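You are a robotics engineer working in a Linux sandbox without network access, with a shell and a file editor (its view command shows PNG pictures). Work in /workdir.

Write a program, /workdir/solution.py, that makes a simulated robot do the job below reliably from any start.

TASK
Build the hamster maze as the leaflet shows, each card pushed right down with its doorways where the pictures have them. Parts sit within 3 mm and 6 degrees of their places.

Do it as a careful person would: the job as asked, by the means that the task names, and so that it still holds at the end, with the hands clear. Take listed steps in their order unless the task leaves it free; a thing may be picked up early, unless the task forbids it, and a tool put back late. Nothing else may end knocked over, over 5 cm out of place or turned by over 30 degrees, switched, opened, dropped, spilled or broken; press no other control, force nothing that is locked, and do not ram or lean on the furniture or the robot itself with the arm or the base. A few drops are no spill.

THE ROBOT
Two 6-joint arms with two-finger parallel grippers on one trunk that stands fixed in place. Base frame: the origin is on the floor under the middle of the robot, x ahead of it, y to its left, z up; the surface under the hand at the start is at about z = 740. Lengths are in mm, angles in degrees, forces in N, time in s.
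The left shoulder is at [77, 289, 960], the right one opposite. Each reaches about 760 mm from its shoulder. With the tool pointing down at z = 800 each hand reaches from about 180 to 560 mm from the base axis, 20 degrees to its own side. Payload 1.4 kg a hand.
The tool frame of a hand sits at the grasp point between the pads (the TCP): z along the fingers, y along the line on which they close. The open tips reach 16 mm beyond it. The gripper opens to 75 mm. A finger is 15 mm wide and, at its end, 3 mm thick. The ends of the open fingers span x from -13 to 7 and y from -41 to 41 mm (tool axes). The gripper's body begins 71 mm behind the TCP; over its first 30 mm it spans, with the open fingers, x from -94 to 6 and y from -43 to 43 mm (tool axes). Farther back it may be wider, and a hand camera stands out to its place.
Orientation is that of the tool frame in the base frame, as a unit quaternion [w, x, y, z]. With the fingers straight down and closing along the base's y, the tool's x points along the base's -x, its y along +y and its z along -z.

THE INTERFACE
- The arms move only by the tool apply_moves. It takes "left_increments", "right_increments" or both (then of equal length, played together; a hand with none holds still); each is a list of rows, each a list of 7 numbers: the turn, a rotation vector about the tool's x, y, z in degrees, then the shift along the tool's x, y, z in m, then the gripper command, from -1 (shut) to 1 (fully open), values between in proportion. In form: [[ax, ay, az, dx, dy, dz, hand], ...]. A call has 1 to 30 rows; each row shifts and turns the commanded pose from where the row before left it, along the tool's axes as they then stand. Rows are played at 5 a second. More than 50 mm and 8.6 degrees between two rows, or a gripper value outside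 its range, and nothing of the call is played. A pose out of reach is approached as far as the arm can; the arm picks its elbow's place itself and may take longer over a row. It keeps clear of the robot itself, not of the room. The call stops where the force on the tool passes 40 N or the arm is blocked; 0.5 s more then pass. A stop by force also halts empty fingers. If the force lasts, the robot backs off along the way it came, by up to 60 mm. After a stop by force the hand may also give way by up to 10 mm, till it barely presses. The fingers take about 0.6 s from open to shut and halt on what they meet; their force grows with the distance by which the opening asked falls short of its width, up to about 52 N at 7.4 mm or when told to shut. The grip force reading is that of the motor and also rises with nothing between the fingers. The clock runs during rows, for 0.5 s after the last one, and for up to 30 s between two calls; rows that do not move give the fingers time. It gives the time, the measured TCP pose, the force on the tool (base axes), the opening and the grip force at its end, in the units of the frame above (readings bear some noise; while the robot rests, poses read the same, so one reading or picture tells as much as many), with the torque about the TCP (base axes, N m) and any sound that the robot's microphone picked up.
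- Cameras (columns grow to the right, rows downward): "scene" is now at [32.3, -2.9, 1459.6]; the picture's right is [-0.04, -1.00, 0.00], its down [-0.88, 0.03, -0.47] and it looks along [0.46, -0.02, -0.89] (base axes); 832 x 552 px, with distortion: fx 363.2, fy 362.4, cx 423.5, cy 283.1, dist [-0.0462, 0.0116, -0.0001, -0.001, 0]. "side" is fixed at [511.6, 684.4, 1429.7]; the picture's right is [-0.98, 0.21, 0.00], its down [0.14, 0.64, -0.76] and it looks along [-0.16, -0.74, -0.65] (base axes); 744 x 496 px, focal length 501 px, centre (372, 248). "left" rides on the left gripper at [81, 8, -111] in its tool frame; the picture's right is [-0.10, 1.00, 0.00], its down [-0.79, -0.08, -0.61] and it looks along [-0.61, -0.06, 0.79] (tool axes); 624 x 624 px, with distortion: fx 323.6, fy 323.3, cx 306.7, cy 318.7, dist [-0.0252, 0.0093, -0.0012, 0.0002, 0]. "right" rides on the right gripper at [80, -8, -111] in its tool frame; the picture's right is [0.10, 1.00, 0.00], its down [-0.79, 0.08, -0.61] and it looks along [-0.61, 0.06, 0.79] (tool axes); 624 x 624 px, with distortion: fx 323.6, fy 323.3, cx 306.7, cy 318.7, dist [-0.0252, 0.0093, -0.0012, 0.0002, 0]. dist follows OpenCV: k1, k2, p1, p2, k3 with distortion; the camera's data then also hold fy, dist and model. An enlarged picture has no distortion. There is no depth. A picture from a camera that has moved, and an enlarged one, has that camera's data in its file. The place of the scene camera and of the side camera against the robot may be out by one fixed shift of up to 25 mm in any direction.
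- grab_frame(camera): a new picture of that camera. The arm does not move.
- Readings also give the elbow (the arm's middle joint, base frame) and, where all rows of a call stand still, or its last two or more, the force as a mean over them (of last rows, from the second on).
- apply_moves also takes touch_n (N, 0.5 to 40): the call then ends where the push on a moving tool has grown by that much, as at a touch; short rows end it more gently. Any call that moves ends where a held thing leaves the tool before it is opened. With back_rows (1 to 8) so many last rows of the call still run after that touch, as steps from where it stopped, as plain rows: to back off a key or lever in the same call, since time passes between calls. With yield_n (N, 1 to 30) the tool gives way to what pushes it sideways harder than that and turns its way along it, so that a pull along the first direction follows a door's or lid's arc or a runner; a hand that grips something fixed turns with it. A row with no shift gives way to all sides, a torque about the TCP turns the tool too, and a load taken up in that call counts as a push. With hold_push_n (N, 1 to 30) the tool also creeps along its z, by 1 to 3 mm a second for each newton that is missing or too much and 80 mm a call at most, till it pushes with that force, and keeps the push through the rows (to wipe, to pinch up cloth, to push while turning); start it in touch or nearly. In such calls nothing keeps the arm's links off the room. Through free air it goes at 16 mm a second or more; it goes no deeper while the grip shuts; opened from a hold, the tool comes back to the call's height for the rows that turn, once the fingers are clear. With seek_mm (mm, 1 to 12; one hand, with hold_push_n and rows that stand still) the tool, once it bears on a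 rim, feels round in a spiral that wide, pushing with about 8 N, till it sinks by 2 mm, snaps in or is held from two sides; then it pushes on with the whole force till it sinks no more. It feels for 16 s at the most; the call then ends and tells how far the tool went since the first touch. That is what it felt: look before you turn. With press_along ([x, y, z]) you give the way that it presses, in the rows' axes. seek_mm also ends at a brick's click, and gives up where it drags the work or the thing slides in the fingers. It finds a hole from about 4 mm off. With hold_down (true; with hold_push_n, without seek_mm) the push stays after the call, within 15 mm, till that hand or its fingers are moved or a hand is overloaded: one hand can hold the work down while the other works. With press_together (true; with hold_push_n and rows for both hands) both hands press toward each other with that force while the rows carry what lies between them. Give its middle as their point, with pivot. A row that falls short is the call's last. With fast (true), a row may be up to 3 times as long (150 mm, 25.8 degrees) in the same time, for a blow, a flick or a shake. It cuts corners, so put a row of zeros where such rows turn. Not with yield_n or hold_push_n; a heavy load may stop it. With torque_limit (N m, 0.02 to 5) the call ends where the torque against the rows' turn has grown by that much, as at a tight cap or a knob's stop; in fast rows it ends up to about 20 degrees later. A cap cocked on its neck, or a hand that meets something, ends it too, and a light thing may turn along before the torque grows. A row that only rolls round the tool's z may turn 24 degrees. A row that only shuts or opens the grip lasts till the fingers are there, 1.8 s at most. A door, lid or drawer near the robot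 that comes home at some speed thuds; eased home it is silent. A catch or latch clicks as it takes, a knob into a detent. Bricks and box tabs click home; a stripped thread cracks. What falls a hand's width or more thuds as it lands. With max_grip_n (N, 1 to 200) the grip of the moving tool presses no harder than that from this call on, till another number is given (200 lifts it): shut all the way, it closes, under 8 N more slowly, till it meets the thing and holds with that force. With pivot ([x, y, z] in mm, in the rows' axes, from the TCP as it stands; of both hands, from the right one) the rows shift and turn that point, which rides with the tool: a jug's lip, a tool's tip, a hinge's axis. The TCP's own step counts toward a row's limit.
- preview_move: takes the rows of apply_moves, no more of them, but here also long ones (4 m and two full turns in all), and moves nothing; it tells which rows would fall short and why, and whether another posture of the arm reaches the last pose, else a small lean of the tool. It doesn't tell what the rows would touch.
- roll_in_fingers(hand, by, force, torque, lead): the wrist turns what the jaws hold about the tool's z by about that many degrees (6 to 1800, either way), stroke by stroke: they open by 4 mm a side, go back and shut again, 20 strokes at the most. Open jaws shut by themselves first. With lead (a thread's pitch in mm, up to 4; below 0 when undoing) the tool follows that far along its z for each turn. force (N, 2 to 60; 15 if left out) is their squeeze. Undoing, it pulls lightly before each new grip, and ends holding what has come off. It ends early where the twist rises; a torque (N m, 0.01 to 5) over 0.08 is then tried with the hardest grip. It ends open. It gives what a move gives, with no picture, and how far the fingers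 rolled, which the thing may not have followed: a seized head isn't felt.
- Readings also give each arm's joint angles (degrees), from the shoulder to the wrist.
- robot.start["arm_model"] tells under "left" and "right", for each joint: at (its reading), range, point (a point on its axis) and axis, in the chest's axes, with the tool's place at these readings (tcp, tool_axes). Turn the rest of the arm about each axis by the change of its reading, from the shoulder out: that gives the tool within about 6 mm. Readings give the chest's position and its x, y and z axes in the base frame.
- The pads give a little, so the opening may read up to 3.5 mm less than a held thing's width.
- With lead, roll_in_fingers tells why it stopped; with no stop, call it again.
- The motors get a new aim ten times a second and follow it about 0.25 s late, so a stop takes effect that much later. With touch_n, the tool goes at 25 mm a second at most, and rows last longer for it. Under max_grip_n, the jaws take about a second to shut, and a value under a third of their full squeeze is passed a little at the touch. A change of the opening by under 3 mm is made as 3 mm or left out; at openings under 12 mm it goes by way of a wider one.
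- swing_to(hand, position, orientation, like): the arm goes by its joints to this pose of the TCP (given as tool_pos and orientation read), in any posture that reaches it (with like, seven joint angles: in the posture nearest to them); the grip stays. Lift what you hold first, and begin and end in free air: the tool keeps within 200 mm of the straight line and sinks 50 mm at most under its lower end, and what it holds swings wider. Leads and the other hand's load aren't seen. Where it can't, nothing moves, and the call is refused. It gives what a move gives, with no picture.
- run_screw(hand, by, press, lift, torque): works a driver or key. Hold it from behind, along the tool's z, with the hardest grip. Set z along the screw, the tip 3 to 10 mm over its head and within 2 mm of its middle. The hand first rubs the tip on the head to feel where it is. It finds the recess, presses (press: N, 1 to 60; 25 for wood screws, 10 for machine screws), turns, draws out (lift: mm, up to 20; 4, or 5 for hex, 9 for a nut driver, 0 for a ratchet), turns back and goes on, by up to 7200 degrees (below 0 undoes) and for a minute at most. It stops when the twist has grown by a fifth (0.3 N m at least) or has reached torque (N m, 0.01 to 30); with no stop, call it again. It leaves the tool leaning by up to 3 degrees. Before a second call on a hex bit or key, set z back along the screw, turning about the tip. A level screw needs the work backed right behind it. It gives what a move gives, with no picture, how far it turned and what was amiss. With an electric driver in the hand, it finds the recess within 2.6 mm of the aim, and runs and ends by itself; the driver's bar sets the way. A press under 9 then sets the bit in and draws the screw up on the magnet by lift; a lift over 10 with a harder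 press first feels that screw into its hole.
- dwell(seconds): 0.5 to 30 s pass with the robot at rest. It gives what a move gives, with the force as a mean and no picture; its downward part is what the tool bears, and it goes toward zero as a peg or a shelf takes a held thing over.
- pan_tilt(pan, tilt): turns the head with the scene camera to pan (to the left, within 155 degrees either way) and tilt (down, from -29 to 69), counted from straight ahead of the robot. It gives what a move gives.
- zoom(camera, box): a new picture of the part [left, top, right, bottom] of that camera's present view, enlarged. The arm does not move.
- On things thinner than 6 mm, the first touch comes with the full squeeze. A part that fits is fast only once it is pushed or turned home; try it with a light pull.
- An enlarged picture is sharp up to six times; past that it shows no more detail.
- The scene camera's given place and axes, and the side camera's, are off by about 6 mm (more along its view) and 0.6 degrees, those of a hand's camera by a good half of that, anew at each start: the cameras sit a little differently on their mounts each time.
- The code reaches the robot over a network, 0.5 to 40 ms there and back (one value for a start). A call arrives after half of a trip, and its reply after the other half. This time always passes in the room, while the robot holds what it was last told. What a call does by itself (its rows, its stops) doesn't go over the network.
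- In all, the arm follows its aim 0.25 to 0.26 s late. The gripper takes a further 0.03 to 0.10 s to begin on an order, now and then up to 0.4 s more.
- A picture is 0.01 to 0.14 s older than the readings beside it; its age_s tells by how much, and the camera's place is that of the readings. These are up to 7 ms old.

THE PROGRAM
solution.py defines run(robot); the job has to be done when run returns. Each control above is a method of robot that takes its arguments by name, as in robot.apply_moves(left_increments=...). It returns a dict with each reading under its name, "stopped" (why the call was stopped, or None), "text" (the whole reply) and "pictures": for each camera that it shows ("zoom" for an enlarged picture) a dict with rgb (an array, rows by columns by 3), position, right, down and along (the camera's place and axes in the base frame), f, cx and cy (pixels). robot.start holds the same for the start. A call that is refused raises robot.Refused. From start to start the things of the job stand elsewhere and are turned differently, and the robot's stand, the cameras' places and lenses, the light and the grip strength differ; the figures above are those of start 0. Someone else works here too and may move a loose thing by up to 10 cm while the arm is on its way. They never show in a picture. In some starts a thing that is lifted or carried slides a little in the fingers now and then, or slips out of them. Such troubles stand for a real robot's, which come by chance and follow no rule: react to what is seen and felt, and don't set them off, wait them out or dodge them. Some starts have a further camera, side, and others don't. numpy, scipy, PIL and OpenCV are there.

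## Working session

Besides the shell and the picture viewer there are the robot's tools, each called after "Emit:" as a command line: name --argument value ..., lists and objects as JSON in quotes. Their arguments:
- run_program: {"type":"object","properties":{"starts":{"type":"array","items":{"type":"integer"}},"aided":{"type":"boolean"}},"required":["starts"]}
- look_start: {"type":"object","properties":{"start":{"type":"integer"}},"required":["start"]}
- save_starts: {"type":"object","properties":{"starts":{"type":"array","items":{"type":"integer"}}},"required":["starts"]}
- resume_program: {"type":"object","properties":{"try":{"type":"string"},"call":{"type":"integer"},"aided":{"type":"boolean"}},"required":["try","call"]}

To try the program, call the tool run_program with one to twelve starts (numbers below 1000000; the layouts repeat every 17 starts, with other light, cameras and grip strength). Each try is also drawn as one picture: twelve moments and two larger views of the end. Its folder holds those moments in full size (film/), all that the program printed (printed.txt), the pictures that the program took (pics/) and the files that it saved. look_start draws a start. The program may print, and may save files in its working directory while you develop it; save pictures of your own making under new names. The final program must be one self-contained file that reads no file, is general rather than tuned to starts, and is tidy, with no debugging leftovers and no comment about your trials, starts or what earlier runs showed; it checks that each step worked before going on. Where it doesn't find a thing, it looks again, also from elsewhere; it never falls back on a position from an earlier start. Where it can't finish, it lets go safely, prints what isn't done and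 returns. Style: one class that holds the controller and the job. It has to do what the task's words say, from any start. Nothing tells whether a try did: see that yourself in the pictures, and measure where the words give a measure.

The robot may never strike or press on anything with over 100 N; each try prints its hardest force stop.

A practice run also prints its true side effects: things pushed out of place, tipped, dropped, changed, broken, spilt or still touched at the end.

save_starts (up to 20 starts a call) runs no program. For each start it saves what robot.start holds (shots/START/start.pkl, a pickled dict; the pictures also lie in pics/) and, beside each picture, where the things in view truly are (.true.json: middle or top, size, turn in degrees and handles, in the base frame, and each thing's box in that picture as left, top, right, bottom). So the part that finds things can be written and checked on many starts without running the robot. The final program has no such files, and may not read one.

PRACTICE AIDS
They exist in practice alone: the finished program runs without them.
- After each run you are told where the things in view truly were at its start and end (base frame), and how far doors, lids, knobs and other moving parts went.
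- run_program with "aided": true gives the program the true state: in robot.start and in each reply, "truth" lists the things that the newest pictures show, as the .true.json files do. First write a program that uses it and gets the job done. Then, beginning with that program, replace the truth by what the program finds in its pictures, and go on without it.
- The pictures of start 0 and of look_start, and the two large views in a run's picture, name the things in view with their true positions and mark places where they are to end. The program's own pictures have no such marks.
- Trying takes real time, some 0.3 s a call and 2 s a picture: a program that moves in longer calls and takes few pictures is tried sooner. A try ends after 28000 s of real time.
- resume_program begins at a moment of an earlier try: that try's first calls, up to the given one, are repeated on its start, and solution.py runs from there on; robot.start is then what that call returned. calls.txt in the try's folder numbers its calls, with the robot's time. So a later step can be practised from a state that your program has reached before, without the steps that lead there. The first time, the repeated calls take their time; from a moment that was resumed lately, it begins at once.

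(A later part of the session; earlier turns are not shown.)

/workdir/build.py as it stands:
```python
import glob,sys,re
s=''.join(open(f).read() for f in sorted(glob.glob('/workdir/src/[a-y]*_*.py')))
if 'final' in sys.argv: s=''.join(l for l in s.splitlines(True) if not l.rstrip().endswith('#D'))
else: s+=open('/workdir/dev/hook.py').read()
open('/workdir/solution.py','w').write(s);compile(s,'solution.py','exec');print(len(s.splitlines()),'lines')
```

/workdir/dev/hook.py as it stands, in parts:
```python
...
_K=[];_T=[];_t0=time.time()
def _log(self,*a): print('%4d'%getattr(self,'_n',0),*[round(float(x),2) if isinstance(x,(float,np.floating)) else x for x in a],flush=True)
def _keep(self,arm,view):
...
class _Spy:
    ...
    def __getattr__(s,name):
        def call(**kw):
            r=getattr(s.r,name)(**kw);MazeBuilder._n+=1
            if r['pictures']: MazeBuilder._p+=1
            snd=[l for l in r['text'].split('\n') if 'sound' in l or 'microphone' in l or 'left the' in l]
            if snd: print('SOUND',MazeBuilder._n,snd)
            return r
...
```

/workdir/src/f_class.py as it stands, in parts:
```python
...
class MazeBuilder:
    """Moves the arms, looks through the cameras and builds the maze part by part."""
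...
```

Emit:
run_program --starts '[1]'

```text
start 1: the program ran to its end; ended at 1 s after 1 calls; force stops 0; side effects: none; picture: runs/011_start1/film.png
truly, at the start (base frame, mm): striped hurdle middle [361.0, 447.0, 766.0], turned -127.0 degrees; striped hurdle middle [499.0, 442.0, 766.0], turned 37.0 degrees; purple treat cup middle [424.0, 406.0, 768.0], turned 125.0 degrees; blue maze card middle [388.0, 250.0, 785.0], turned 0.0 degrees; yellow maze card middle [388.0, 312.0, 785.0], turned 0.0 degrees; pink maze card middle [408.0, -172.0, 785.0], turned 0.0 degrees; white maze card middle [408.0, -224.0, 785.0], turned 0.0 degrees; orange maze card middle [408.0, -120.0, 785.0], turned 0.0 degrees; green start gate middle [448.0, -285.0, 795.0], turned -90.0 degrees; red goal gate middle [373.0, -285.0, 795.0], turned -90.0 degrees; black maze flag middle [473.0, 386.0, 814.0], turned -90.0 degrees; maze base middle [373.0, 60.0, 788.0], turned -90.0 degrees; hamster maze kit board middle [373.0, 60.0, 758.0], turned -90.0 degrees
truly, at the end (base frame, mm): striped hurdle middle [361.0, 447.0, 766.0], turned -127.0 degrees; striped hurdle middle [499.0, 442.0, 766.0], turned 37.0 degrees; purple treat cup middle [424.0, 406.0, 768.0], turned 125.0 degrees; blue maze card middle [388.0, 250.0, 785.0], turned 0.0 degrees; yellow maze card middle [388.0, 312.0, 785.0], turned 0.0 degrees; pink maze card middle [408.0, -172.0, 785.0], turned 0.0 degrees; white maze card middle [408.0, -224.0, 785.0], turned 0.0 degrees; orange maze card middle [408.0, -120.0, 785.0], turned 0.0 degrees; green start gate middle [448.0, -285.0, 795.0], turned -90.0 degrees; red goal gate middle [373.0, -285.0, 795.0], turned -90.0 degrees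; black maze flag middle [473.0, 386.0, 814.0], turned -90.0 degrees; maze base middle [373.0, 60.0, 788.0], turned -90.0 degrees; hamster maze kit board middle [373.0, 60.0, 758.0], turned -90.0 degrees
Traceback (most recent call last):
  File "solution.py", line 1114, in run
    try: _run(_Spy(robot))
         ~~~~^^^^^^^^^^^^^
  File "solution.py", line 1091, in run
    MazeBuilder(robot).build()
    ~~~~~~~~~~~~~~~~~~~~~~~~^^
  File "solution.py", line 1075, in build
    self.play(arm, list(np.linspace(arm.joints, PARKED, 14)[1:]))
    ~~~~~~~~~^^^^^^^^^^^^^^^^^^^^^^^^^^^^^^^^^^^^^^^^^^^^^^^^^^^^
  File "solution.py", line 801, in play
    reply, whole = self.send(arm, aims)
                   ~~~~~~~~~^^^^^^^^^^^
  File "solution.py", line 775, in send
    reply = self.robot.apply_moves(**{arm.hand + "_increments": np.array(rows[k:k + 30]).tolist()}, **options)
  File "solution.py", line 1106, in call
    r=getattr(s.r,name)(**kw);MazeBuilder._n+=1
Refused: 1.0026666666666664 is not a number from -1 to 1
real 1
```

```bash
cd /workdir; sed 's/array//g; s/np.float64//g' runs/010_start1/printed.txt | head -90 | cut -c1-170
```

```text
sed: can't read runs/010_start1/printed.txt: No such file or directory
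```

```bash
cd /workdir; sed -i '/arm.grip = arm.width \/ 37.5 - 1/d' src/f_class.py
python3 - <<'EOF'
p='/workdir/dev/hook.py';s=open(p).read()
s=s.replace("for x in a],flush=True)","for x in a],flush=True,file=_F)").replace("_K=[];","_F=open('log.txt','w');_K=[];").replace("print('SOUND',MazeBuilder._n,snd)","print('SOUND',MazeBuilder._n,snd,file=_F)")
open(p,'w').write(s)
EOF
cat > L <<'EOF'
#!/bin/bash
# usage: ./L start  -> log of the newest run of that start
d=$(ls -d /workdir/runs/*_start$1 | tail -1); sed 's/array//g; s/np.float64//g; s/  */ /g; s/\[ /[/g; s/ \]/]/g' $d/log.txt
EOF
chmod +x L; python3 build.py
```

```text
1115 lines
```

Emit:
run_program --starts '[1]'

```text
start 1: the program ran to its end; ended at 461 s after 388 calls; force stops 0; side effects: none; picture: runs/012_start1/film.png
truly, at the start (base frame, mm): striped hurdle middle [361.0, 447.0, 766.0], turned -127.0 degrees; striped hurdle middle [499.0, 442.0, 766.0], turned 37.0 degrees; purple treat cup middle [424.0, 406.0, 768.0], turned 125.0 degrees; blue maze card middle [388.0, 250.0, 785.0], turned 0.0 degrees; yellow maze card middle [388.0, 312.0, 785.0], turned 0.0 degrees; pink maze card middle [408.0, -172.0, 785.0], turned 0.0 degrees; white maze card middle [408.0, -224.0, 785.0], turned 0.0 degrees; orange maze card middle [408.0, -120.0, 785.0], turned 0.0 degrees; green start gate middle [448.0, -285.0, 795.0], turned -90.0 degrees; red goal gate middle [373.0, -285.0, 795.0], turned -90.0 degrees; black maze flag middle [473.0, 386.0, 814.0], turned -90.0 degrees; maze base middle [373.0, 60.0, 788.0], turned -90.0 degrees; hamster maze kit board middle [373.0, 60.0, 758.0], turned -90.0 degrees
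truly, at the end (base frame, mm): striped hurdle middle [361.0, 447.0, 766.0], turned -127.0 degrees; striped hurdle middle [499.0, 442.0, 766.0], turned 37.0 degrees; purple treat cup middle [424.0, 406.0, 768.0], turned 125.0 degrees; blue maze card middle [342.0, 60.0, 791.0], turned -90.0 degrees; yellow maze card middle [404.0, 60.0, 791.0], turned -90.0 degrees; pink maze card middle [374.0, 122.0, 791.0], turned 0.0 degrees; white maze card middle [373.0, 60.0, 791.0], turned 0.0 degrees; orange maze card middle [373.0, -2.0, 791.0], turned 0.0 degrees; green start gate middle [276.0, 153.0, 801.0], turned -90.0 degrees; red goal gate middle [472.0, -34.0, 801.0], turned -90.0 degrees; black maze flag middle [478.0, 9.0, 820.0], turned -90.0 degrees; maze base middle [373.0, 60.0, 788.0], turned -90.0 degrees; hamster maze kit board middle [373.0, 60.0, 758.0], turned -90.0 degrees
real 993
```

```bash
cd /workdir; ./L 1 | head -75 | cut -c1-150; ./L 1 | grep -E 'ATTEMPTS|placed|SOUND|SHORT'
```

```text
 3 mount left 0.97 [1.03 -0.64 6.5 -0.3 -0.2 -0.08]
 6 mount right 0.96 [1.99 -3.6 -1.98 -0.02 0.28 0.15]
 9 kit 0.83 [379.16 56.08 763.14] [-0.41 0.05 0.16]
 9 leaflet 0.86 [226.35 24.73 -17.08] -9.15
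 10 look left 0.83 666 [-5.75 -0.74 -8.35 -1.51 -3.67 -2.59] [0.35 0.29 0.31 0.03]
 11 look right 0.8 642 [-8. -4.68 -7.54 -1.21 -3.99 0.52] [0.49 0.35 0.43 0.04]
 11 plan blue card [((1.2), ([-1.79, 0. , 49.93]), ([0.17, 0. , -0.98])), ((inf), ([-71.61, 0. , 51.05]), ([0.77, 0. , -0.64]))]
 12 route 1 0 34
 14 look left 0.86 685 [5.82 -4.91 0.77 -0.08 -0.38 0.19] [0.1 0.06 0.1 0.02]
 16 look left 0.86 1215 [0.33 -0.15 0.35 -0.06 0.1 -0.02] [0.08 0.04 0.06 0.02]
 16 standing 0.72 149 [-0.02 0.07 -0. 0.28 -0. -0.01] [0.64 0.09 0.2 0.22 0.1 0.04]
 19 look left 0.83 1062 [-0.15 -0.1 0.16 0.01 -0.02 -0.03] [0.07 0.03 0.05 0.02]
 20 width 3.3
 21 look left 0.81 935 [-0.69 -0.22 -0.33 -0. -0.03 -0.04] [0.06 0.04 0.05 0.02]
 21 gripped 0.84 57 [-0.17 -0.41 0.02 1.04 0. 0.09] [-0.53 0.08 -0.16 0.94 0.07 -0.24]
 23 look left 0.87 1041 [0.59 0.02 0.29 -0.03 0.04 0.03] [0.07 0.05 0.07 0.02]
 23 held 0.92 83 [-0.06 0.14 0.07 0.53 0.03 0.02] [0.44 0.1 0.48 0.13 0.29 0.09]
 23 route 6 0 47
 25 look left 0.84 1131 [0.81 1.59 -0.22 0.12 0.2 -0.16] [0.13 0.09 0.1 0.02]
 25 held 0.89 81 [-0.03 -0.04 0. 0.08 0.01 0.06] [0.46 0.1 0.48 0.12 0.29 0.09]
 27 look left 0.84 1108 [-0.52 0.51 0.33 0.11 0.08 0.09] [0.11 0.07 0.08 0.02]
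 27 held 0.89 81 [-0.05 -0.04 0. 0.07 0.01 0.06] [0.47 0.1 0.48 0.12 0.29 0.09]
 27 hover [0.59 1.09 62.36 0.6 0.4 62.51]
 28 down 44 [-0.26 0.23 43.82 -0.25 -0.42 43.15]
 29 down 31.5 [0.34 -0.6 30.5 0.34 -0.6 31.1]
 30 down 18.8 [0.7 -0.08 18.12 0.69 -0.05 19.06]
 31 down 6.6 [0.26 0.19 5.23 0.26 0.27 5.2]
 32 down -6 [-0.05 -0.13 0.22 -0.05 -0.06 0.2]
 33 look left 0.79 659 [-0.01 0.07 0.05 0.16 0.13 0.11] [0.05 0.04 0.06 0.02]
 33 held 0.86 78 [-0.01 0.08 0.06 0.12 0.03 0.1] [0.47 0.1 0.48 0.13 0.29 0.09]
 33 stuck? [-0.16 -0.02 0.38 -0.15 -0.51 -0.02]
 33 ATTEMPTS blue card 1
 37 look left 0.82 921 [0.33 0.18 0.56 0.35 0.26 -0.01] [0.08 0.06 0.07 0.02]
 37 placed 0.74 156 [0.05 0. 0.52 -0.32 0.32 -0.07] [0.89 0.13 1.27 0.29 0.65 0.06]
 37 plan yellow card [((1.4), ([-1.79, 0. , 49.93]), ([0.17, 0. , -0.98])), ((inf), ([-71.61, 0. , 51.05]), ([0.77, 0. , -0.64]))]
 38 route 1 0 41
 40 look left 0.86 1135 [-0.35 0.33 0.21 -0.16 -0.09 0.02] [0.14 0.06 0.09 0.02]
 42 look left 0.87 1065 [0.68 -0.1 0.04 -0.03 -0.09 -0.02] [0.13 0.05 0.09 0.02]
 42 standing 0.76 183 [-0.12 -0.1 0. -0.16 -0. -0.] [0.86 0.07 0.2 0.17 0.1 0.04]
 45 look left 0.86 900 [0.15 -0.59 0.3 0.08 -0.13 0.] [0.12 0.03 0.1 0.02]
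 47 width 3.3
 48 look left 0.85 731 [-0.07 -0.02 0.14 -0.09 -0.22 -0.09] [0.12 0.05 0.09 0.02]
 48 gripped 0.87 76 [-0.13 0.31 -0. -0.16 -0. -0.09] [1.21 0.25 0.94 -0.18 0.02 -0.18]
 50 look left 0.9 845 [-0.02 0.03 0.11 -0.08 -0.07 0.01] [0.14 0.07 0.1 0.02]
 50 held 0.85 86 [0.04 -0.14 0.12 0.02 0.04 -0.1] [0.43 0.11 0.47 0.15 0.29 0.09]
 50 route 4 0 60
 53 look left 0.82 1057 [-0.06 0.42 -0.37 0.06 0.02 0.08] [0.1 0.09 0.09 0.02]
 53 held 0.9 92 [-0.05 -0.09 -0.03 0.08 -0.02 0.05] [0.43 0.1 0.48 0.13 0.29 0.09]
 55 look left 0.81 993 [0.5 0.09 -0.1 -0.12 -0.05 -0.02] [0.1 0.08 0.09 0.02]
 55 held 0.93 94 [-0.01 -0.1 -0.02 0.1 -0.02 0.06] [0.42 0.1 0.48 0.13 0.29 0.09]
 55 hover [-1.63 0.87 64.07 -1.64 1.39 64.99]
 61 look left 0.81 917 [0.13 0.46 -0.41 -0.21 0.05 -0.04] [0.09 0.08 0.08 0.02]
 61 held 0.91 93 [-0.03 -0.08 -0.02 0.1 -0.01 0.09] [0.43 0.1 0.48 0.14 0.29 0.09]
 61 hover [-1.64 -0.87 58.99 -1.65 0.06 59.45]
 67 look left 0.81 919 [-0.24 -0.3 -0.1 -0.06 0.05 -0.07] [0.1 0.08 0.08 0.02]
 67 held 0.9 91 [-0.03 -0.08 -0.02 0.1 -0.01 0.09] [0.43 0.1 0.48 0.14 0.29 0.09]
 67 hover [-0.28 -0.88 58.5 -0.28 -0.61 59.23]
 68 down 44 [0.53 -0.4 43.33 0.52 0.01 44.21]
 69 down 31.8 [0.02 -0.3 30.63 0.02 -0.01 30.41]
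 70 down 18.5 [0.19 0.58 17.95 0.19 0.35 18.47]
 71 down 6.2 [0.27 0.9 6.77 0.28 0.8 7.25]
 72 down -5.0 [0.27 0.67 0.69 0.28 0.53 0.63]
 73 look left 0.79 601 [-0.28 -0.48 0.05 -0.2 0.05 0.05] [0.05 0.05 0.06 0.02]
 73 held 0.78 79 [-0.04 -0.03 -0.02 0.16 -0.01 0.07] [0.44 0.11 0.48 0.15 0.29 0.09]
 73 stuck? [0.65 0.28 0.57 0.65 -0.03 0.38]
 73 ATTEMPTS yellow card 1
 77 look left 0.82 831 [-0.1 -0.31 0.02 -0.04 0.11 0.03] [0.08 0.06 0.07 0.02]
 77 placed 0.71 141 [0.01 0.12 0.35 0.36 -0.2 0.05] [0.85 0.08 1.23 0.16 0.6 0.07]
 77 plan pink card [((6.3), ([2.39, 0. , 47.05]), ([0.77, 0. , -0.64])), ((3.1), ([-7.13, 0. , 50.36]), ([0.5 , 0. , -0.87]))]
 77 route 1 0 62
 80 route 1 0 44
 82 look right 0.64 906 [3.77 -0.65 0.84 0.19 0.26 -0.43] [0.17 0.06 0.07 0.03]
 84 look right 0.8 1108 [2.17 -0.33 -1.25 -0.07 -0.17 0.04] [0.06 0.03 0.05 0.02]
 84 standing 0.86 150 [-0.27 -0.01 0. 0.04 -0. -0.02] [0.25 0.08 0.2 0.18 0.1 0.05]
 88 look right 0.8 935 [-0.03 -0.58 -0.14 -0.11 -0.04 0.01] [0.03 0.02 0.04 0.02]
 33 ATTEMPTS blue card 1
 37 placed 0.74 156 [0.05 0. 0.52 -0.32 0.32 -0.07] [0.89 0.13 1.27 0.29 0.65 0.06]
 73 ATTEMPTS yellow card 1
 77 placed 0.71 141 [0.01 0.12 0.35 0.36 -0.2 0.05] [0.85 0.08 1.23 0.16 0.6 0.07]
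 122 ATTEMPTS pink card 1
 126 placed 0.8 102 [-0.05 0.42 0.43 0. 0.51 -0.26] [0.89 0.11 1.03 0.23 0.65 0.09]
 150 ATTEMPTS white card 1
 154 placed 0.73 91 [-0.43 -0. 0.61 -0.06 -0.19 -0.19] [0.65 0.12 1.63 0.3 0.73 0.1]
 187 ATTEMPTS orange card 1
 191 placed 0.76 108 [-0.08 -0.35 -0.01 0.05 0.31 -0.2] [0.93 0.1 1.25 0.19 0.81 0.09]
 247 ATTEMPTS green gate 3
 251 placed 0.82 37 [0.13 0.31 -0.6 0.2 0.1 -0.29] [0.91 0.37 1.24 0.65 0.89 0.36]
 354 ATTEMPTS red gate 8
 358 placed 0.86 51 [0.04 0.4 -0.01 -0.03 0.01 -0.14] [0.9 0.15 0.88 0.29 0.67 0.32]
 382 ATTEMPTS flag 1
 386 placed 0.98 57 [-0.11 0.01 0. 0.5 0.07 -0.] [0.94 0.14 2. 0.2 0.99 1.]
```

```bash
cd /workdir && ls && ls src dev runs && wc -l src/*.py
```

```text
L
build.py
dev
mont.py
pics
runs
shots
solution.py
src
start0
tab.py
dev:
D.json
D_out.json
__pycache__
calib.py
common.py
fing.pkl
g1.py
hook.py
kin0.py
kin1.py
lib.py
model0.py
mv0.py
mv1.py
pose3.pkl
pose3b.pkl
t1.py
t10.py
t11.py
t12.py
t13.py
t14.py
t15.py
t2.pkl
t2.py
t3.py
t4.py
t5.py
t6.py
t7.py
t8.pkl
t8.py
t9.py
tri.py

runs:
002_start3
003_start3
004_start3
005_start3
006_start3
006_start7
007_start3
007_start7
008_start3
009_start3
011_start1
012_start1

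src:
a_geometry.py
b_model.py
c_vision.py
d_arm.py
e_parts.py
f_class.py
g_see.py
h_job.py
y_run.py
  141 src/a_geometry.py
  244 src/b_model.py
  197 src/c_vision.py
   86 src/d_arm.py
   65 src/e_parts.py
  149 src/f_class.py
   98 src/g_see.py
  106 src/h_job.py
    4 src/y_run.py
 1090 total
```

```bash
cd /workdir && cat src/a_geometry.py src/b_model.py
```

```text
"""Builds the hamster maze of the leaflet with a two-armed robot.

Lengths are in mm and angles in degrees; a pose is a 4 x 4 matrix. The kit's frame lies on the
board under the middle of the maze, x away from the robot, y to its left, z up. The joint readings
miss the true hand by some degrees, so every fine move is aimed by fitting the kit's edges in
the hand's own picture.
"""
import itertools
from types import SimpleNamespace as Bag

import cv2
import numpy as np
from scipy.spatial.transform import Rotation

# ---------------------------------------------------------------- poses


def turn(vector):
    """Rotation matrix of a rotation vector in degrees."""
    return cv2.Rodrigues(np.radians(np.asarray(vector, float)))[0]


def turn_vector(matrix):
    return np.degrees(Rotation.from_matrix(matrix[:3, :3]).as_rotvec())


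def pose(position=(0, 0, 0), rotation=None):
    result = np.eye(4)
    result[:3, 3] = position
    if rotation is not None:
        result[:3, :3] = rotation
    return result


def shift(x=0.0, y=0.0, z=0.0):
    return pose((x, y, z))


def spin(axis, angle):
    """Pose turned about the x, y or z axis (0, 1, 2)."""
    c, s = np.cos(np.radians(angle)), np.sin(np.radians(angle))
    i, j = (axis + 1) % 3, (axis + 2) % 3
    result = np.eye(4)
    result[i, i], result[i, j], result[j, i], result[j, j] = c, -s, s, c
    return result


def inv(frame):
    return pose(-frame[:3, 3] @ frame[:3, :3], frame[:3, :3].T)


def apply(frame, points):
    return np.asarray(points, float) @ frame[:3, :3].T + frame[:3, 3]


def nudge(step):
    """Pose of a six-vector: shift, then rotation vector."""
    return pose(step[:3], turn(step[3:]))


def gap(frame, other):
    """Six-vector that leads from one pose to the other, in the axes of the first."""
    between = inv(frame) @ other
    return np.r_[between[:3, 3], turn_vector(between)]


def blend(frame, other, share):
    return frame @ nudge(gap(frame, other) * share)


def size(vector):
    return float(np.linalg.norm(vector))


def unit(vector):
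    return np.asarray(vector, float) / np.maximum(np.linalg.norm(vector, axis=-1, keepdims=True), 1e-9)


def heading(frame):
    return np.degrees(np.arctan2(frame[1, 0], frame[0, 0]))


# ---------------------------------------------------------------- the arms

SIDES = {"left": 1, "right": -1}
DOWN = spin(1, 180)
JOINT_LOW = np.array([-148.0, -88, 2, -88, 2, -118])
JOINT_HIGH = np.array([173.0, 118, 175, 88, 178, 118])
UPPER_ARM, FOREARM, FOREARM_RISE, WRIST_DROP = 264.0, 245.0, 60.0, 74.0
WRIST = np.array([-44.0, 0, -166.3])


def links(hand, joints):
    """Poses of the six links, each with its origin on its joint, and of the tool."""
    side = SIDES[hand]
    frames = [shift(60, 300 * side, 960) @ spin(2, -side * joints[0])]
    frames.append(frames[-1] @ shift(20) @ spin(1, joints[1]))
    frames.append(frames[-1] @ shift(z=UPPER_ARM) @ spin(1, joints[2] - 90))
    frames.append(frames[-1] @ shift(FOREARM, 0, FOREARM_RISE) @ spin(1, joints[3] - 90))
    frames.append(frames[-1] @ shift(z=-WRIST_DROP) @ spin(0, side * (joints[4] - 90)))
    frames.append(frames[-1] @ spin(2, side * joints[5]))
    frames.append(frames[-1] @ pose(WRIST) @ DOWN)
    return frames


def forward(hand, joints):
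    return links(hand, joints)[-1]


def inverse(hand, tool):
    """Joint angles for tool poses (any leading shape) and the reach that is left over, in mm."""
    side = SIDES[hand]
    axes = tool[..., :3, :3] @ DOWN[:3, :3]
    wrist = tool[..., :3, 3] - axes @ WRIST - [60, 300 * side, 960]
    azimuth = np.arctan2(wrist[..., 1], wrist[..., 0])
    c, s = np.cos(azimuth)[..., None], np.sin(azimuth)[..., None]
    outward = c * axes[..., 0, :] + s * axes[..., 1, :]
    across = c * axes[..., 1, :] - s * axes[..., 0, :]
    pitch = np.arctan2(outward[..., 2], axes[..., 2, 2])
    sway = np.arcsin(np.clip(-across[..., 2], -1, 1))
    roll = np.arctan2(across[..., 0], across[..., 1])
    out = np.hypot(wrist[..., 0], wrist[..., 1]) - 20 + WRIST_DROP * np.sin(pitch)
    up = wrist[..., 2] + WRIST_DROP * np.cos(pitch)
    fore, span = np.hypot(FOREARM, FOREARM_RISE), np.hypot(out, up)
    bend = np.arccos(np.clip((span**2 - UPPER_ARM**2 - fore**2) / (2 * UPPER_ARM * fore), -1, 1))
    shoulder = np.arctan2(out, up) - np.arctan2(fore * np.sin(bend), UPPER_ARM + fore * np.cos(bend))
    elbow = bend + np.arctan2(FOREARM_RISE, FOREARM)
    angles = [-side * azimuth, shoulder, elbow, pitch + np.pi - shoulder - elbow,
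              np.pi / 2 + side * sway, side * roll]
    return np.degrees(np.stack(angles, -1)), UPPER_ARM + fore - span


def spare_reach(elbow):
    """Reach that is left at an angle of the elbow, in mm."""
    fore, bend = np.hypot(FOREARM, FOREARM_RISE), np.radians(elbow) - np.arctan2(FOREARM_RISE, FOREARM)
    return np.sign(bend) * (UPPER_ARM + fore - np.sqrt(UPPER_ARM**2 + fore**2 + 2 * UPPER_ARM * fore * np.cos(bend)))


def reading_pose(reply, hand):
    w, *vector = reply[hand + "_orientation"]
    return pose(reply[hand + "_tool_pos"], Rotation.from_quat([*vector, w]).as_matrix())

# ---------------------------------------------------------------- shapes
# A shape has boxes (middles, axes, halves), which hide and block, and edge samples (points, runs,
# radii), which are looked for in pictures. A sample with a radius lies on a cylinder's outline.


def shape(boxes=(), lines=(), spacing=4.0):
    """boxes: (corner, opposite corner[, pose]); lines: (start, end[, radius])."""
    middles, axes, halves, points, runs, radii = [], [], [], [], [], []
    for low, high, *frame in boxes:
        frame = frame[0] if frame else np.eye(4)
        middles.append(apply(frame, np.add(low, high) / 2))
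        axes.append(frame[:3, :3])
        halves.append(np.abs(np.subtract(high, low)) / 2)
    for start, end, *radius in lines:
        run = np.subtract(end, start)
        count = max(1, round(size(run) / spacing))
        points.extend(start + np.outer((np.arange(count) + 0.5) / count, run))
        runs.extend([unit(run)] * count)
        radii.extend((radius or [0]) * count)
    return Bag(middles=np.reshape(middles, (-1, 3)), axes=np.reshape(axes, (-1, 3, 3)),
               halves=np.reshape(halves, (-1, 3)), points=np.reshape(points, (-1, 3)),
               runs=np.reshape(runs, (-1, 3)), radii=np.array(radii, float))


def moved(frame, body):
    return Bag(middles=apply(frame, body.middles), axes=frame[:3, :3] @ body.axes, halves=body.halves,
               points=apply(frame, body.points), runs=body.runs @ frame[:3, :3].T, radii=body.radii)


def joined(bodies):
    bodies = [shape(), *bodies]
    return Bag(**{key: np.concatenate([vars(body)[key] for body in bodies]) for key in vars(bodies[0])})


def chain(corners):
    return list(zip(corners, corners[1:]))


def rectangle(x0, x1, y0, y1, z):
    return chain([(x0, y0, z), (x1, y0, z), (x1, y1, z), (x0, y1, z), (x0, y0, z)])


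def circle(x, y, radius, z, count=24):
    angles = np.linspace(0, 2 * np.pi, count + 1)
    return chain([(x + radius * np.cos(a), y + radius * np.sin(a), z) for a in angles])


def block_lines(low, high):
    (x0, y0, z0), (x1, y1, z1) = low, high
    uprights = [((x, y, z0), (x, y, z1)) for x in (x0, x1) for y in (y0, y1)]
    return rectangle(x0, x1, y0, y1, z0) + rectangle(x0, x1, y0, y1, z1) + uprights


def blocks(boxes):
    return shape(boxes, [line for box in boxes for line in block_lines(*box)])


def post(x, y, radius, z0, z1):
    """An upright cylinder: boxes within it, and its outline."""
    a, b = radius * np.cos(np.radians(15)), radius * np.sin(np.radians(15))
    boxes = [((-a, -b, z0), (a, b, z1), shift(x, y) @ spin(2, angle)) for angle in range(0, 180, 30)]
    return shape(boxes, [((x, y, z0), (x, y, z1), side * radius) for side in (1, -1)], 3)


FLOOR, WALL_TOP, TABLE = 6.0, 62.0, -17.0
SOCKET = (104.5, -30.0)
RING = (62.0, -93.0)


def maze_shape():
    boxes = [((-114, -127, 0), (114, 127, FLOOR))]
    lines = rectangle(-95.6, 95.6, -126.6, 126.6, WALL_TOP) + rectangle(-91.5, 91.5, -122.4, 122.4, WALL_TOP)
    lines += rectangle(-91, 91, -122, 122, FLOOR) + block_lines(*boxes[0])
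    lines += circle(*RING, 19.15, 9.55) + circle(*RING, 16.65, 9.55)
    lines += circle(*SOCKET, 8.2, 33.5, 12) + circle(*SOCKET, 5.6, 33.5, 12)
    rails = []
    for s in (1, -1):
        boxes += [((s * 91, -127, FLOOR), (s * 96, 127, WALL_TOP)), ((-96, s * 122, FLOOR), (96, s * 127, WALL_TOP))]
        lines += rectangle(-10, 10, s * 67, s * 119, 9.55) + rectangle(-6.7, 6.7, s * 70.3, s * 115.7, 9.55)
        for t in (1, -1):
            ribs = [((s * 91, y + t * 2.35, FLOOR), (s * 85, y + t * 6.45, 55)) for y in (-62, 0, 62)]
            ribs += [((x + t * 2.35, s * 122, FLOOR), (x + t * 6.45, s * 116, 55)) for x in (-31, 31)]
            lines += [line for rib in ribs for line in block_lines(*rib)[8:]]
            for y in (-62, 0, 62):
                lines += rectangle(s * 91, s * 85, y + t * 4.1, y + t * 6.45, 60)
            for x in (-31, 31):
                lines += rectangle(x + t * 4.1, x + t * 6.45, s * 122, s * 116, 60)
            boxes += [(low, (*high[:2], 60)) for low, high in ribs]
            boxes += [((t * 6.7, s * 67, FLOOR), (t * 10, s * 119, 9.55)),
                      ((-10, s * 93 + t * 22.7, FLOOR), (10, s * 93 + t * 26, 9.55)),
                      ((s * 96, t * 25 - s * 93, FLOOR), (s * 101, t * 30 - s * 93, 54))]
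            rails.append(((s * 101, t * 19.5 - s * 93, FLOOR), (s * 105, t * 30 - s * 93, 54)))
    return joined([shape(boxes, lines), blocks(rails), post(*SOCKET, 8.2, FLOOR, 33.5)])


def board_shape():
    boxes = []
    for s in (1, -1):
        boxes += [((s * 114.7, -24, 0), (s * 126.5, 24, 9.6)), ((-24, s * 127.7, 0), (24, s * 139.4, 9.6))]
        boxes += [((-100, y + s * 2.4, 0), (130, y + s * 7.4, 10.5)) for y in (190, 252)]
        boxes += [((-50, y + s * 2.4, 0), (120, y + s * 7.4, 10.5)) for y in (-180, -232, -284)]
        boxes += [((x + s * 2.4, -365, 0), (x + s * 7.4, -325, 10.5)) for x in (0, 75)]
    lines = rectangle(-150, 150, -390, 390, 0) + rectangle(-145, -127, 250, 370, 0) + circle(100, 345, 10.4, 20.2, 12)
    return joined([shape([((-150, -390, TABLE), (150, 390, 0))], lines), blocks(boxes), post(100, 345, 10.4, 0, 20.2)])


def card_shape(half, height, doors=(), top_slits=(), low_slits=()):
    """A card with its origin in the middle of its lower edge, x along it and z up."""
    lower = [[(x - 18, 0)] + [(x - 18 * np.cos(a), 18 + 18 * np.sin(a)) for a in np.linspace(0, np.pi, 13)]
             + [(x + 18, 0)] for x in doors]
    lower += [[(x - 2.5, 0), (x - 2.5, 28.3), (x + 2.5, 28.3), (x + 2.5, 0)] for x in low_slits]
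    upper = [[(x + 4, height), (x + 2.5, height - 4), (x + 2.5, 27.5), (x - 2.5, 27.5), (x - 2.5, height - 4),
              (x - 4, height)] for x in sorted(top_slits, reverse=True)]
    corners = [(-half, 0), *sum(sorted(lower), []), (half, 0), (half, height), *sum(upper, []),
               (-half, height), (-half, 0)]
    lines = [line for y in (-2, 2) for line in chain([(x, y, z) for x, z in corners])]
    lines += [((x, -2, z), (x, 2, z)) for x in (-half, half) for z in (0, height)]
    return shape([((-half, -2, 0), (half, 2, height))], lines)


def hurdle_shape():
    profile = [(-6, 0), (6, 0), (6, 15), (3.5, 18), (-3.5, 18), (-6, 15), (-6, 0)]
    lines = [line for x in (-22, 22) for line in chain([(x, y, z) for y, z in profile])]
    lines += [((-22, y, z), (22, y, z)) for y, z in profile[1:]]
    for y, x in itertools.product((-6.1, 6.1), (-14.5, 0, 14.5)):
        lines += chain([(x - 4, y, 1), (x - 4, y, 14), (x + 4, y, 14), (x + 4, y, 1)])
    return shape([((-22, -6, 0), (22, 6, 15)), ((-22, -3.5, 0), (22, 3.5, 18)), ((-22, -4.8, 0), (22, 4.8, 16.5))],
                 lines, 2.5)


def cup_shape():
    lines = circle(0, 0, 15.3, 21, 36) + circle(0, 0, 12.4, 22, 36) + circle(0, 0, 15.3, 0.3, 36)
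    return joined([post(0, 0, 15.3, 0.5, 21), shape(lines=lines)])


def flag_shape():
    pennant = shape([((4, -0.5, 92), (22, 0.5, 106)), ((22, -0.5, 97), (40, 0.5, 101))],
                    chain([(4, 0, 112), (40, 0, 99), (4, 0, 86)]), 3)
    return joined([post(0, 0, 4, 0, 115), pennant, shape(lines=circle(0, 0, 4, 0.3, 8))])


def leaflet_shape():
    """The leaflet on its easel as a stair of boxes, with its origin in the middle of its foot."""
    stair = [((152 * share + 1, -210, 0), (195, 210, 265 * (share + 0.05))) for share in np.arange(0, 1, 0.05)]
    return shape(stair, chain([(0, -210, 1), (0, 210, 1), (152, 210, 265), (152, -210, 265), (0, -210, 1)]), 8)


# A finger's outline from its tip upward: z, x of its back, thickness. Its front lies at x = 7.
FINGER = np.array([(16, -5, 2.5), (8, -12, 4), (0, -19, 5.5), (-10, -29, 8.5), (-20, -39, 12), (-28, -48, 15.5),
                   (-35, -57, 19), (-45, -77, 24), (-51, -94, 27), (-68, -94, 27)])
PALM = [((-94, -45, -87), (7, 45, -62)), ((-88, -32, -205), (-10, 32, -87))]
PLATFORM = ((-100, -425, 800), (162, 425, 872))
CAMERA_MOUNT = [((-14, -10, -128), (72, 10, -118)), ((70, -22, -138), (102, 22, -104))]


def hand_shape(width):
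    boxes = [((back, s * width / 2, z0), (7, s * (width / 2 + thick), z1))
             for s in (1, -1) for (z0, _, _), (z1, back, thick) in zip(FINGER, FINGER[1:])]
    return shape(boxes + PALM)


def finger_outline(width):
    """The edges of the fingers that the hand's camera sees against the background."""
    front = [(5.9, 1.7, 15), (5.9, 3.35, 8), (6, 4.65, 0), (7.3, 5, -8), (7.55, 6.3, -16), (7.8, 10.3, -26),
             (7.8, 14.4, -36), (7.8, 18.6, -46)]
    back = [(-4, 0, 15), (-10.3, 0, 8), (-17.7, 0, 0), (-27.9, 0.65, -12), (-38.6, 1.35, -24), (-48, 1.75, -36)]
    tip = [(7, 0.3, 11.1), (7, 0.9, 11.1), (7, 1.5, 11.1)]
    return shape(lines=[line for s in (1, -1) for edge in (front, back, tip)
                        for line in chain([(x, s * (width / 2 + y), z) for x, y, z in edge])], spacing=2)


def finger_points(width):
    """Points along the edges of the fingers, in the tool's frame."""
    lines = []
    for s in (1, -1):
        rings = [[(x, s * (width / 2 + depth), z) for x, depth in ((7, 0), (7, thick), (back, thick), (back, 0), (7, 0))]
                 for z, back, thick in FINGER]
        lines += [line for rail in list(zip(*rings))[:4] for line in chain(rail)]
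        lines += chain(rings[0]) + [(ring[1], ring[2]) for ring in rings[1:-1:2]]
    return shape(lines=lines, spacing=6).points


def palm_points():
    """Points on the rest of the hand."""
    lines = [line for box in PALM + CAMERA_MOUNT for line in block_lines(*box)]
    lines += [((-94, y, -62), (7, y, -62)) for y in (-22, 0, 22)] + [((7, 0, -62), (7, 0, -118)), ((0, 0, -118), (102, 0, -104))]
    return shape(lines=lines, spacing=14).points


def arm_shape(hand, joints):
    frames = links(hand, joints)
    return shape([((-50, -50, -40), (50, 50, 310), frames[1]), ((-40, -45, -10), (290, 45, 105), frames[2]),
                  ((-45, -45, -110), (75, 45, 40), frames[3])] + [(*box, frames[6]) for box in CAMERA_MOUNT])


def distances(points, body):
    """Distance of each point from the nearest box of a shape."""
    over = np.abs(np.einsum("...ni,nij->...nj", points[..., None, :] - body.middles, body.axes)) - body.halves
    return np.linalg.norm(np.maximum(over, 0), axis=-1).min(-1)


def corners_of(body):
    signs = np.array(list(itertools.product((-1, 1), repeat=3)))
    return body.middles[:, None] + np.einsum("nij,nkj->nki", body.axes, signs * body.halves[:, None])


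RELIEF_LOW, RELIEF_SIZE = np.array([-620, -800]), (1100, 1650)


def relief_of(body):
    """Height map of a shape over the table, a cell to the mm; keyed by how far it has been widened."""
    heights = np.full(RELIEF_SIZE, TABLE, np.float32)
    for corners in sorted(corners_of(body), key=lambda box: box[:, 2].max()):
        outline = cv2.convexHull(np.round((corners[:, :2] - RELIEF_LOW)[:, ::-1] * 16).astype(np.int32))
        cv2.fillConvexPoly(heights, outline, max(TABLE, corners[:, 2].max()), shift=4)
    return {0: heights}


def headroom(relief, points, wide):
    """How far points lie above all that stands within so many mm of them."""
    if wide not in relief:
        relief[wide] = cv2.dilate(relief[0], cv2.getStructuringElement(cv2.MORPH_ELLIPSE, (2 * wide + 1,) * 2))
    row, column = (np.clip(points[..., k] - RELIEF_LOW[k] + 0.5, 0, RELIEF_SIZE[k] - 1).astype(np.intp) for k in (0, 1))
    return points[..., 2] - relief[wide][row, column]


def carried(frames, points):
    """Points as each of many poses carries them."""
    return points @ np.swapaxes(frames[..., :3, :3], -1, -2) + frames[..., None, :3, 3]


def hidden(eye, points, body, grow=-0.15):
    """Which points a shape hides from the eye."""
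    result = np.zeros(len(points), bool)
    rays = (points - eye).T
    with np.errstate(divide="ignore", invalid="ignore"):
        for middle, axes, half in zip(body.middles, body.axes, body.halves + grow):
            origin, slope = ((eye - middle) @ axes)[:, None], 1 / (axes.T @ rays)
            first, second = (-half[:, None] - origin) * slope, (half[:, None] - origin) * slope
            enter, leave = np.minimum(first, second).max(0), np.maximum(first, second).min(0)
            result |= (enter < leave) & (enter < 1) & (leave > 0)
    return result
```

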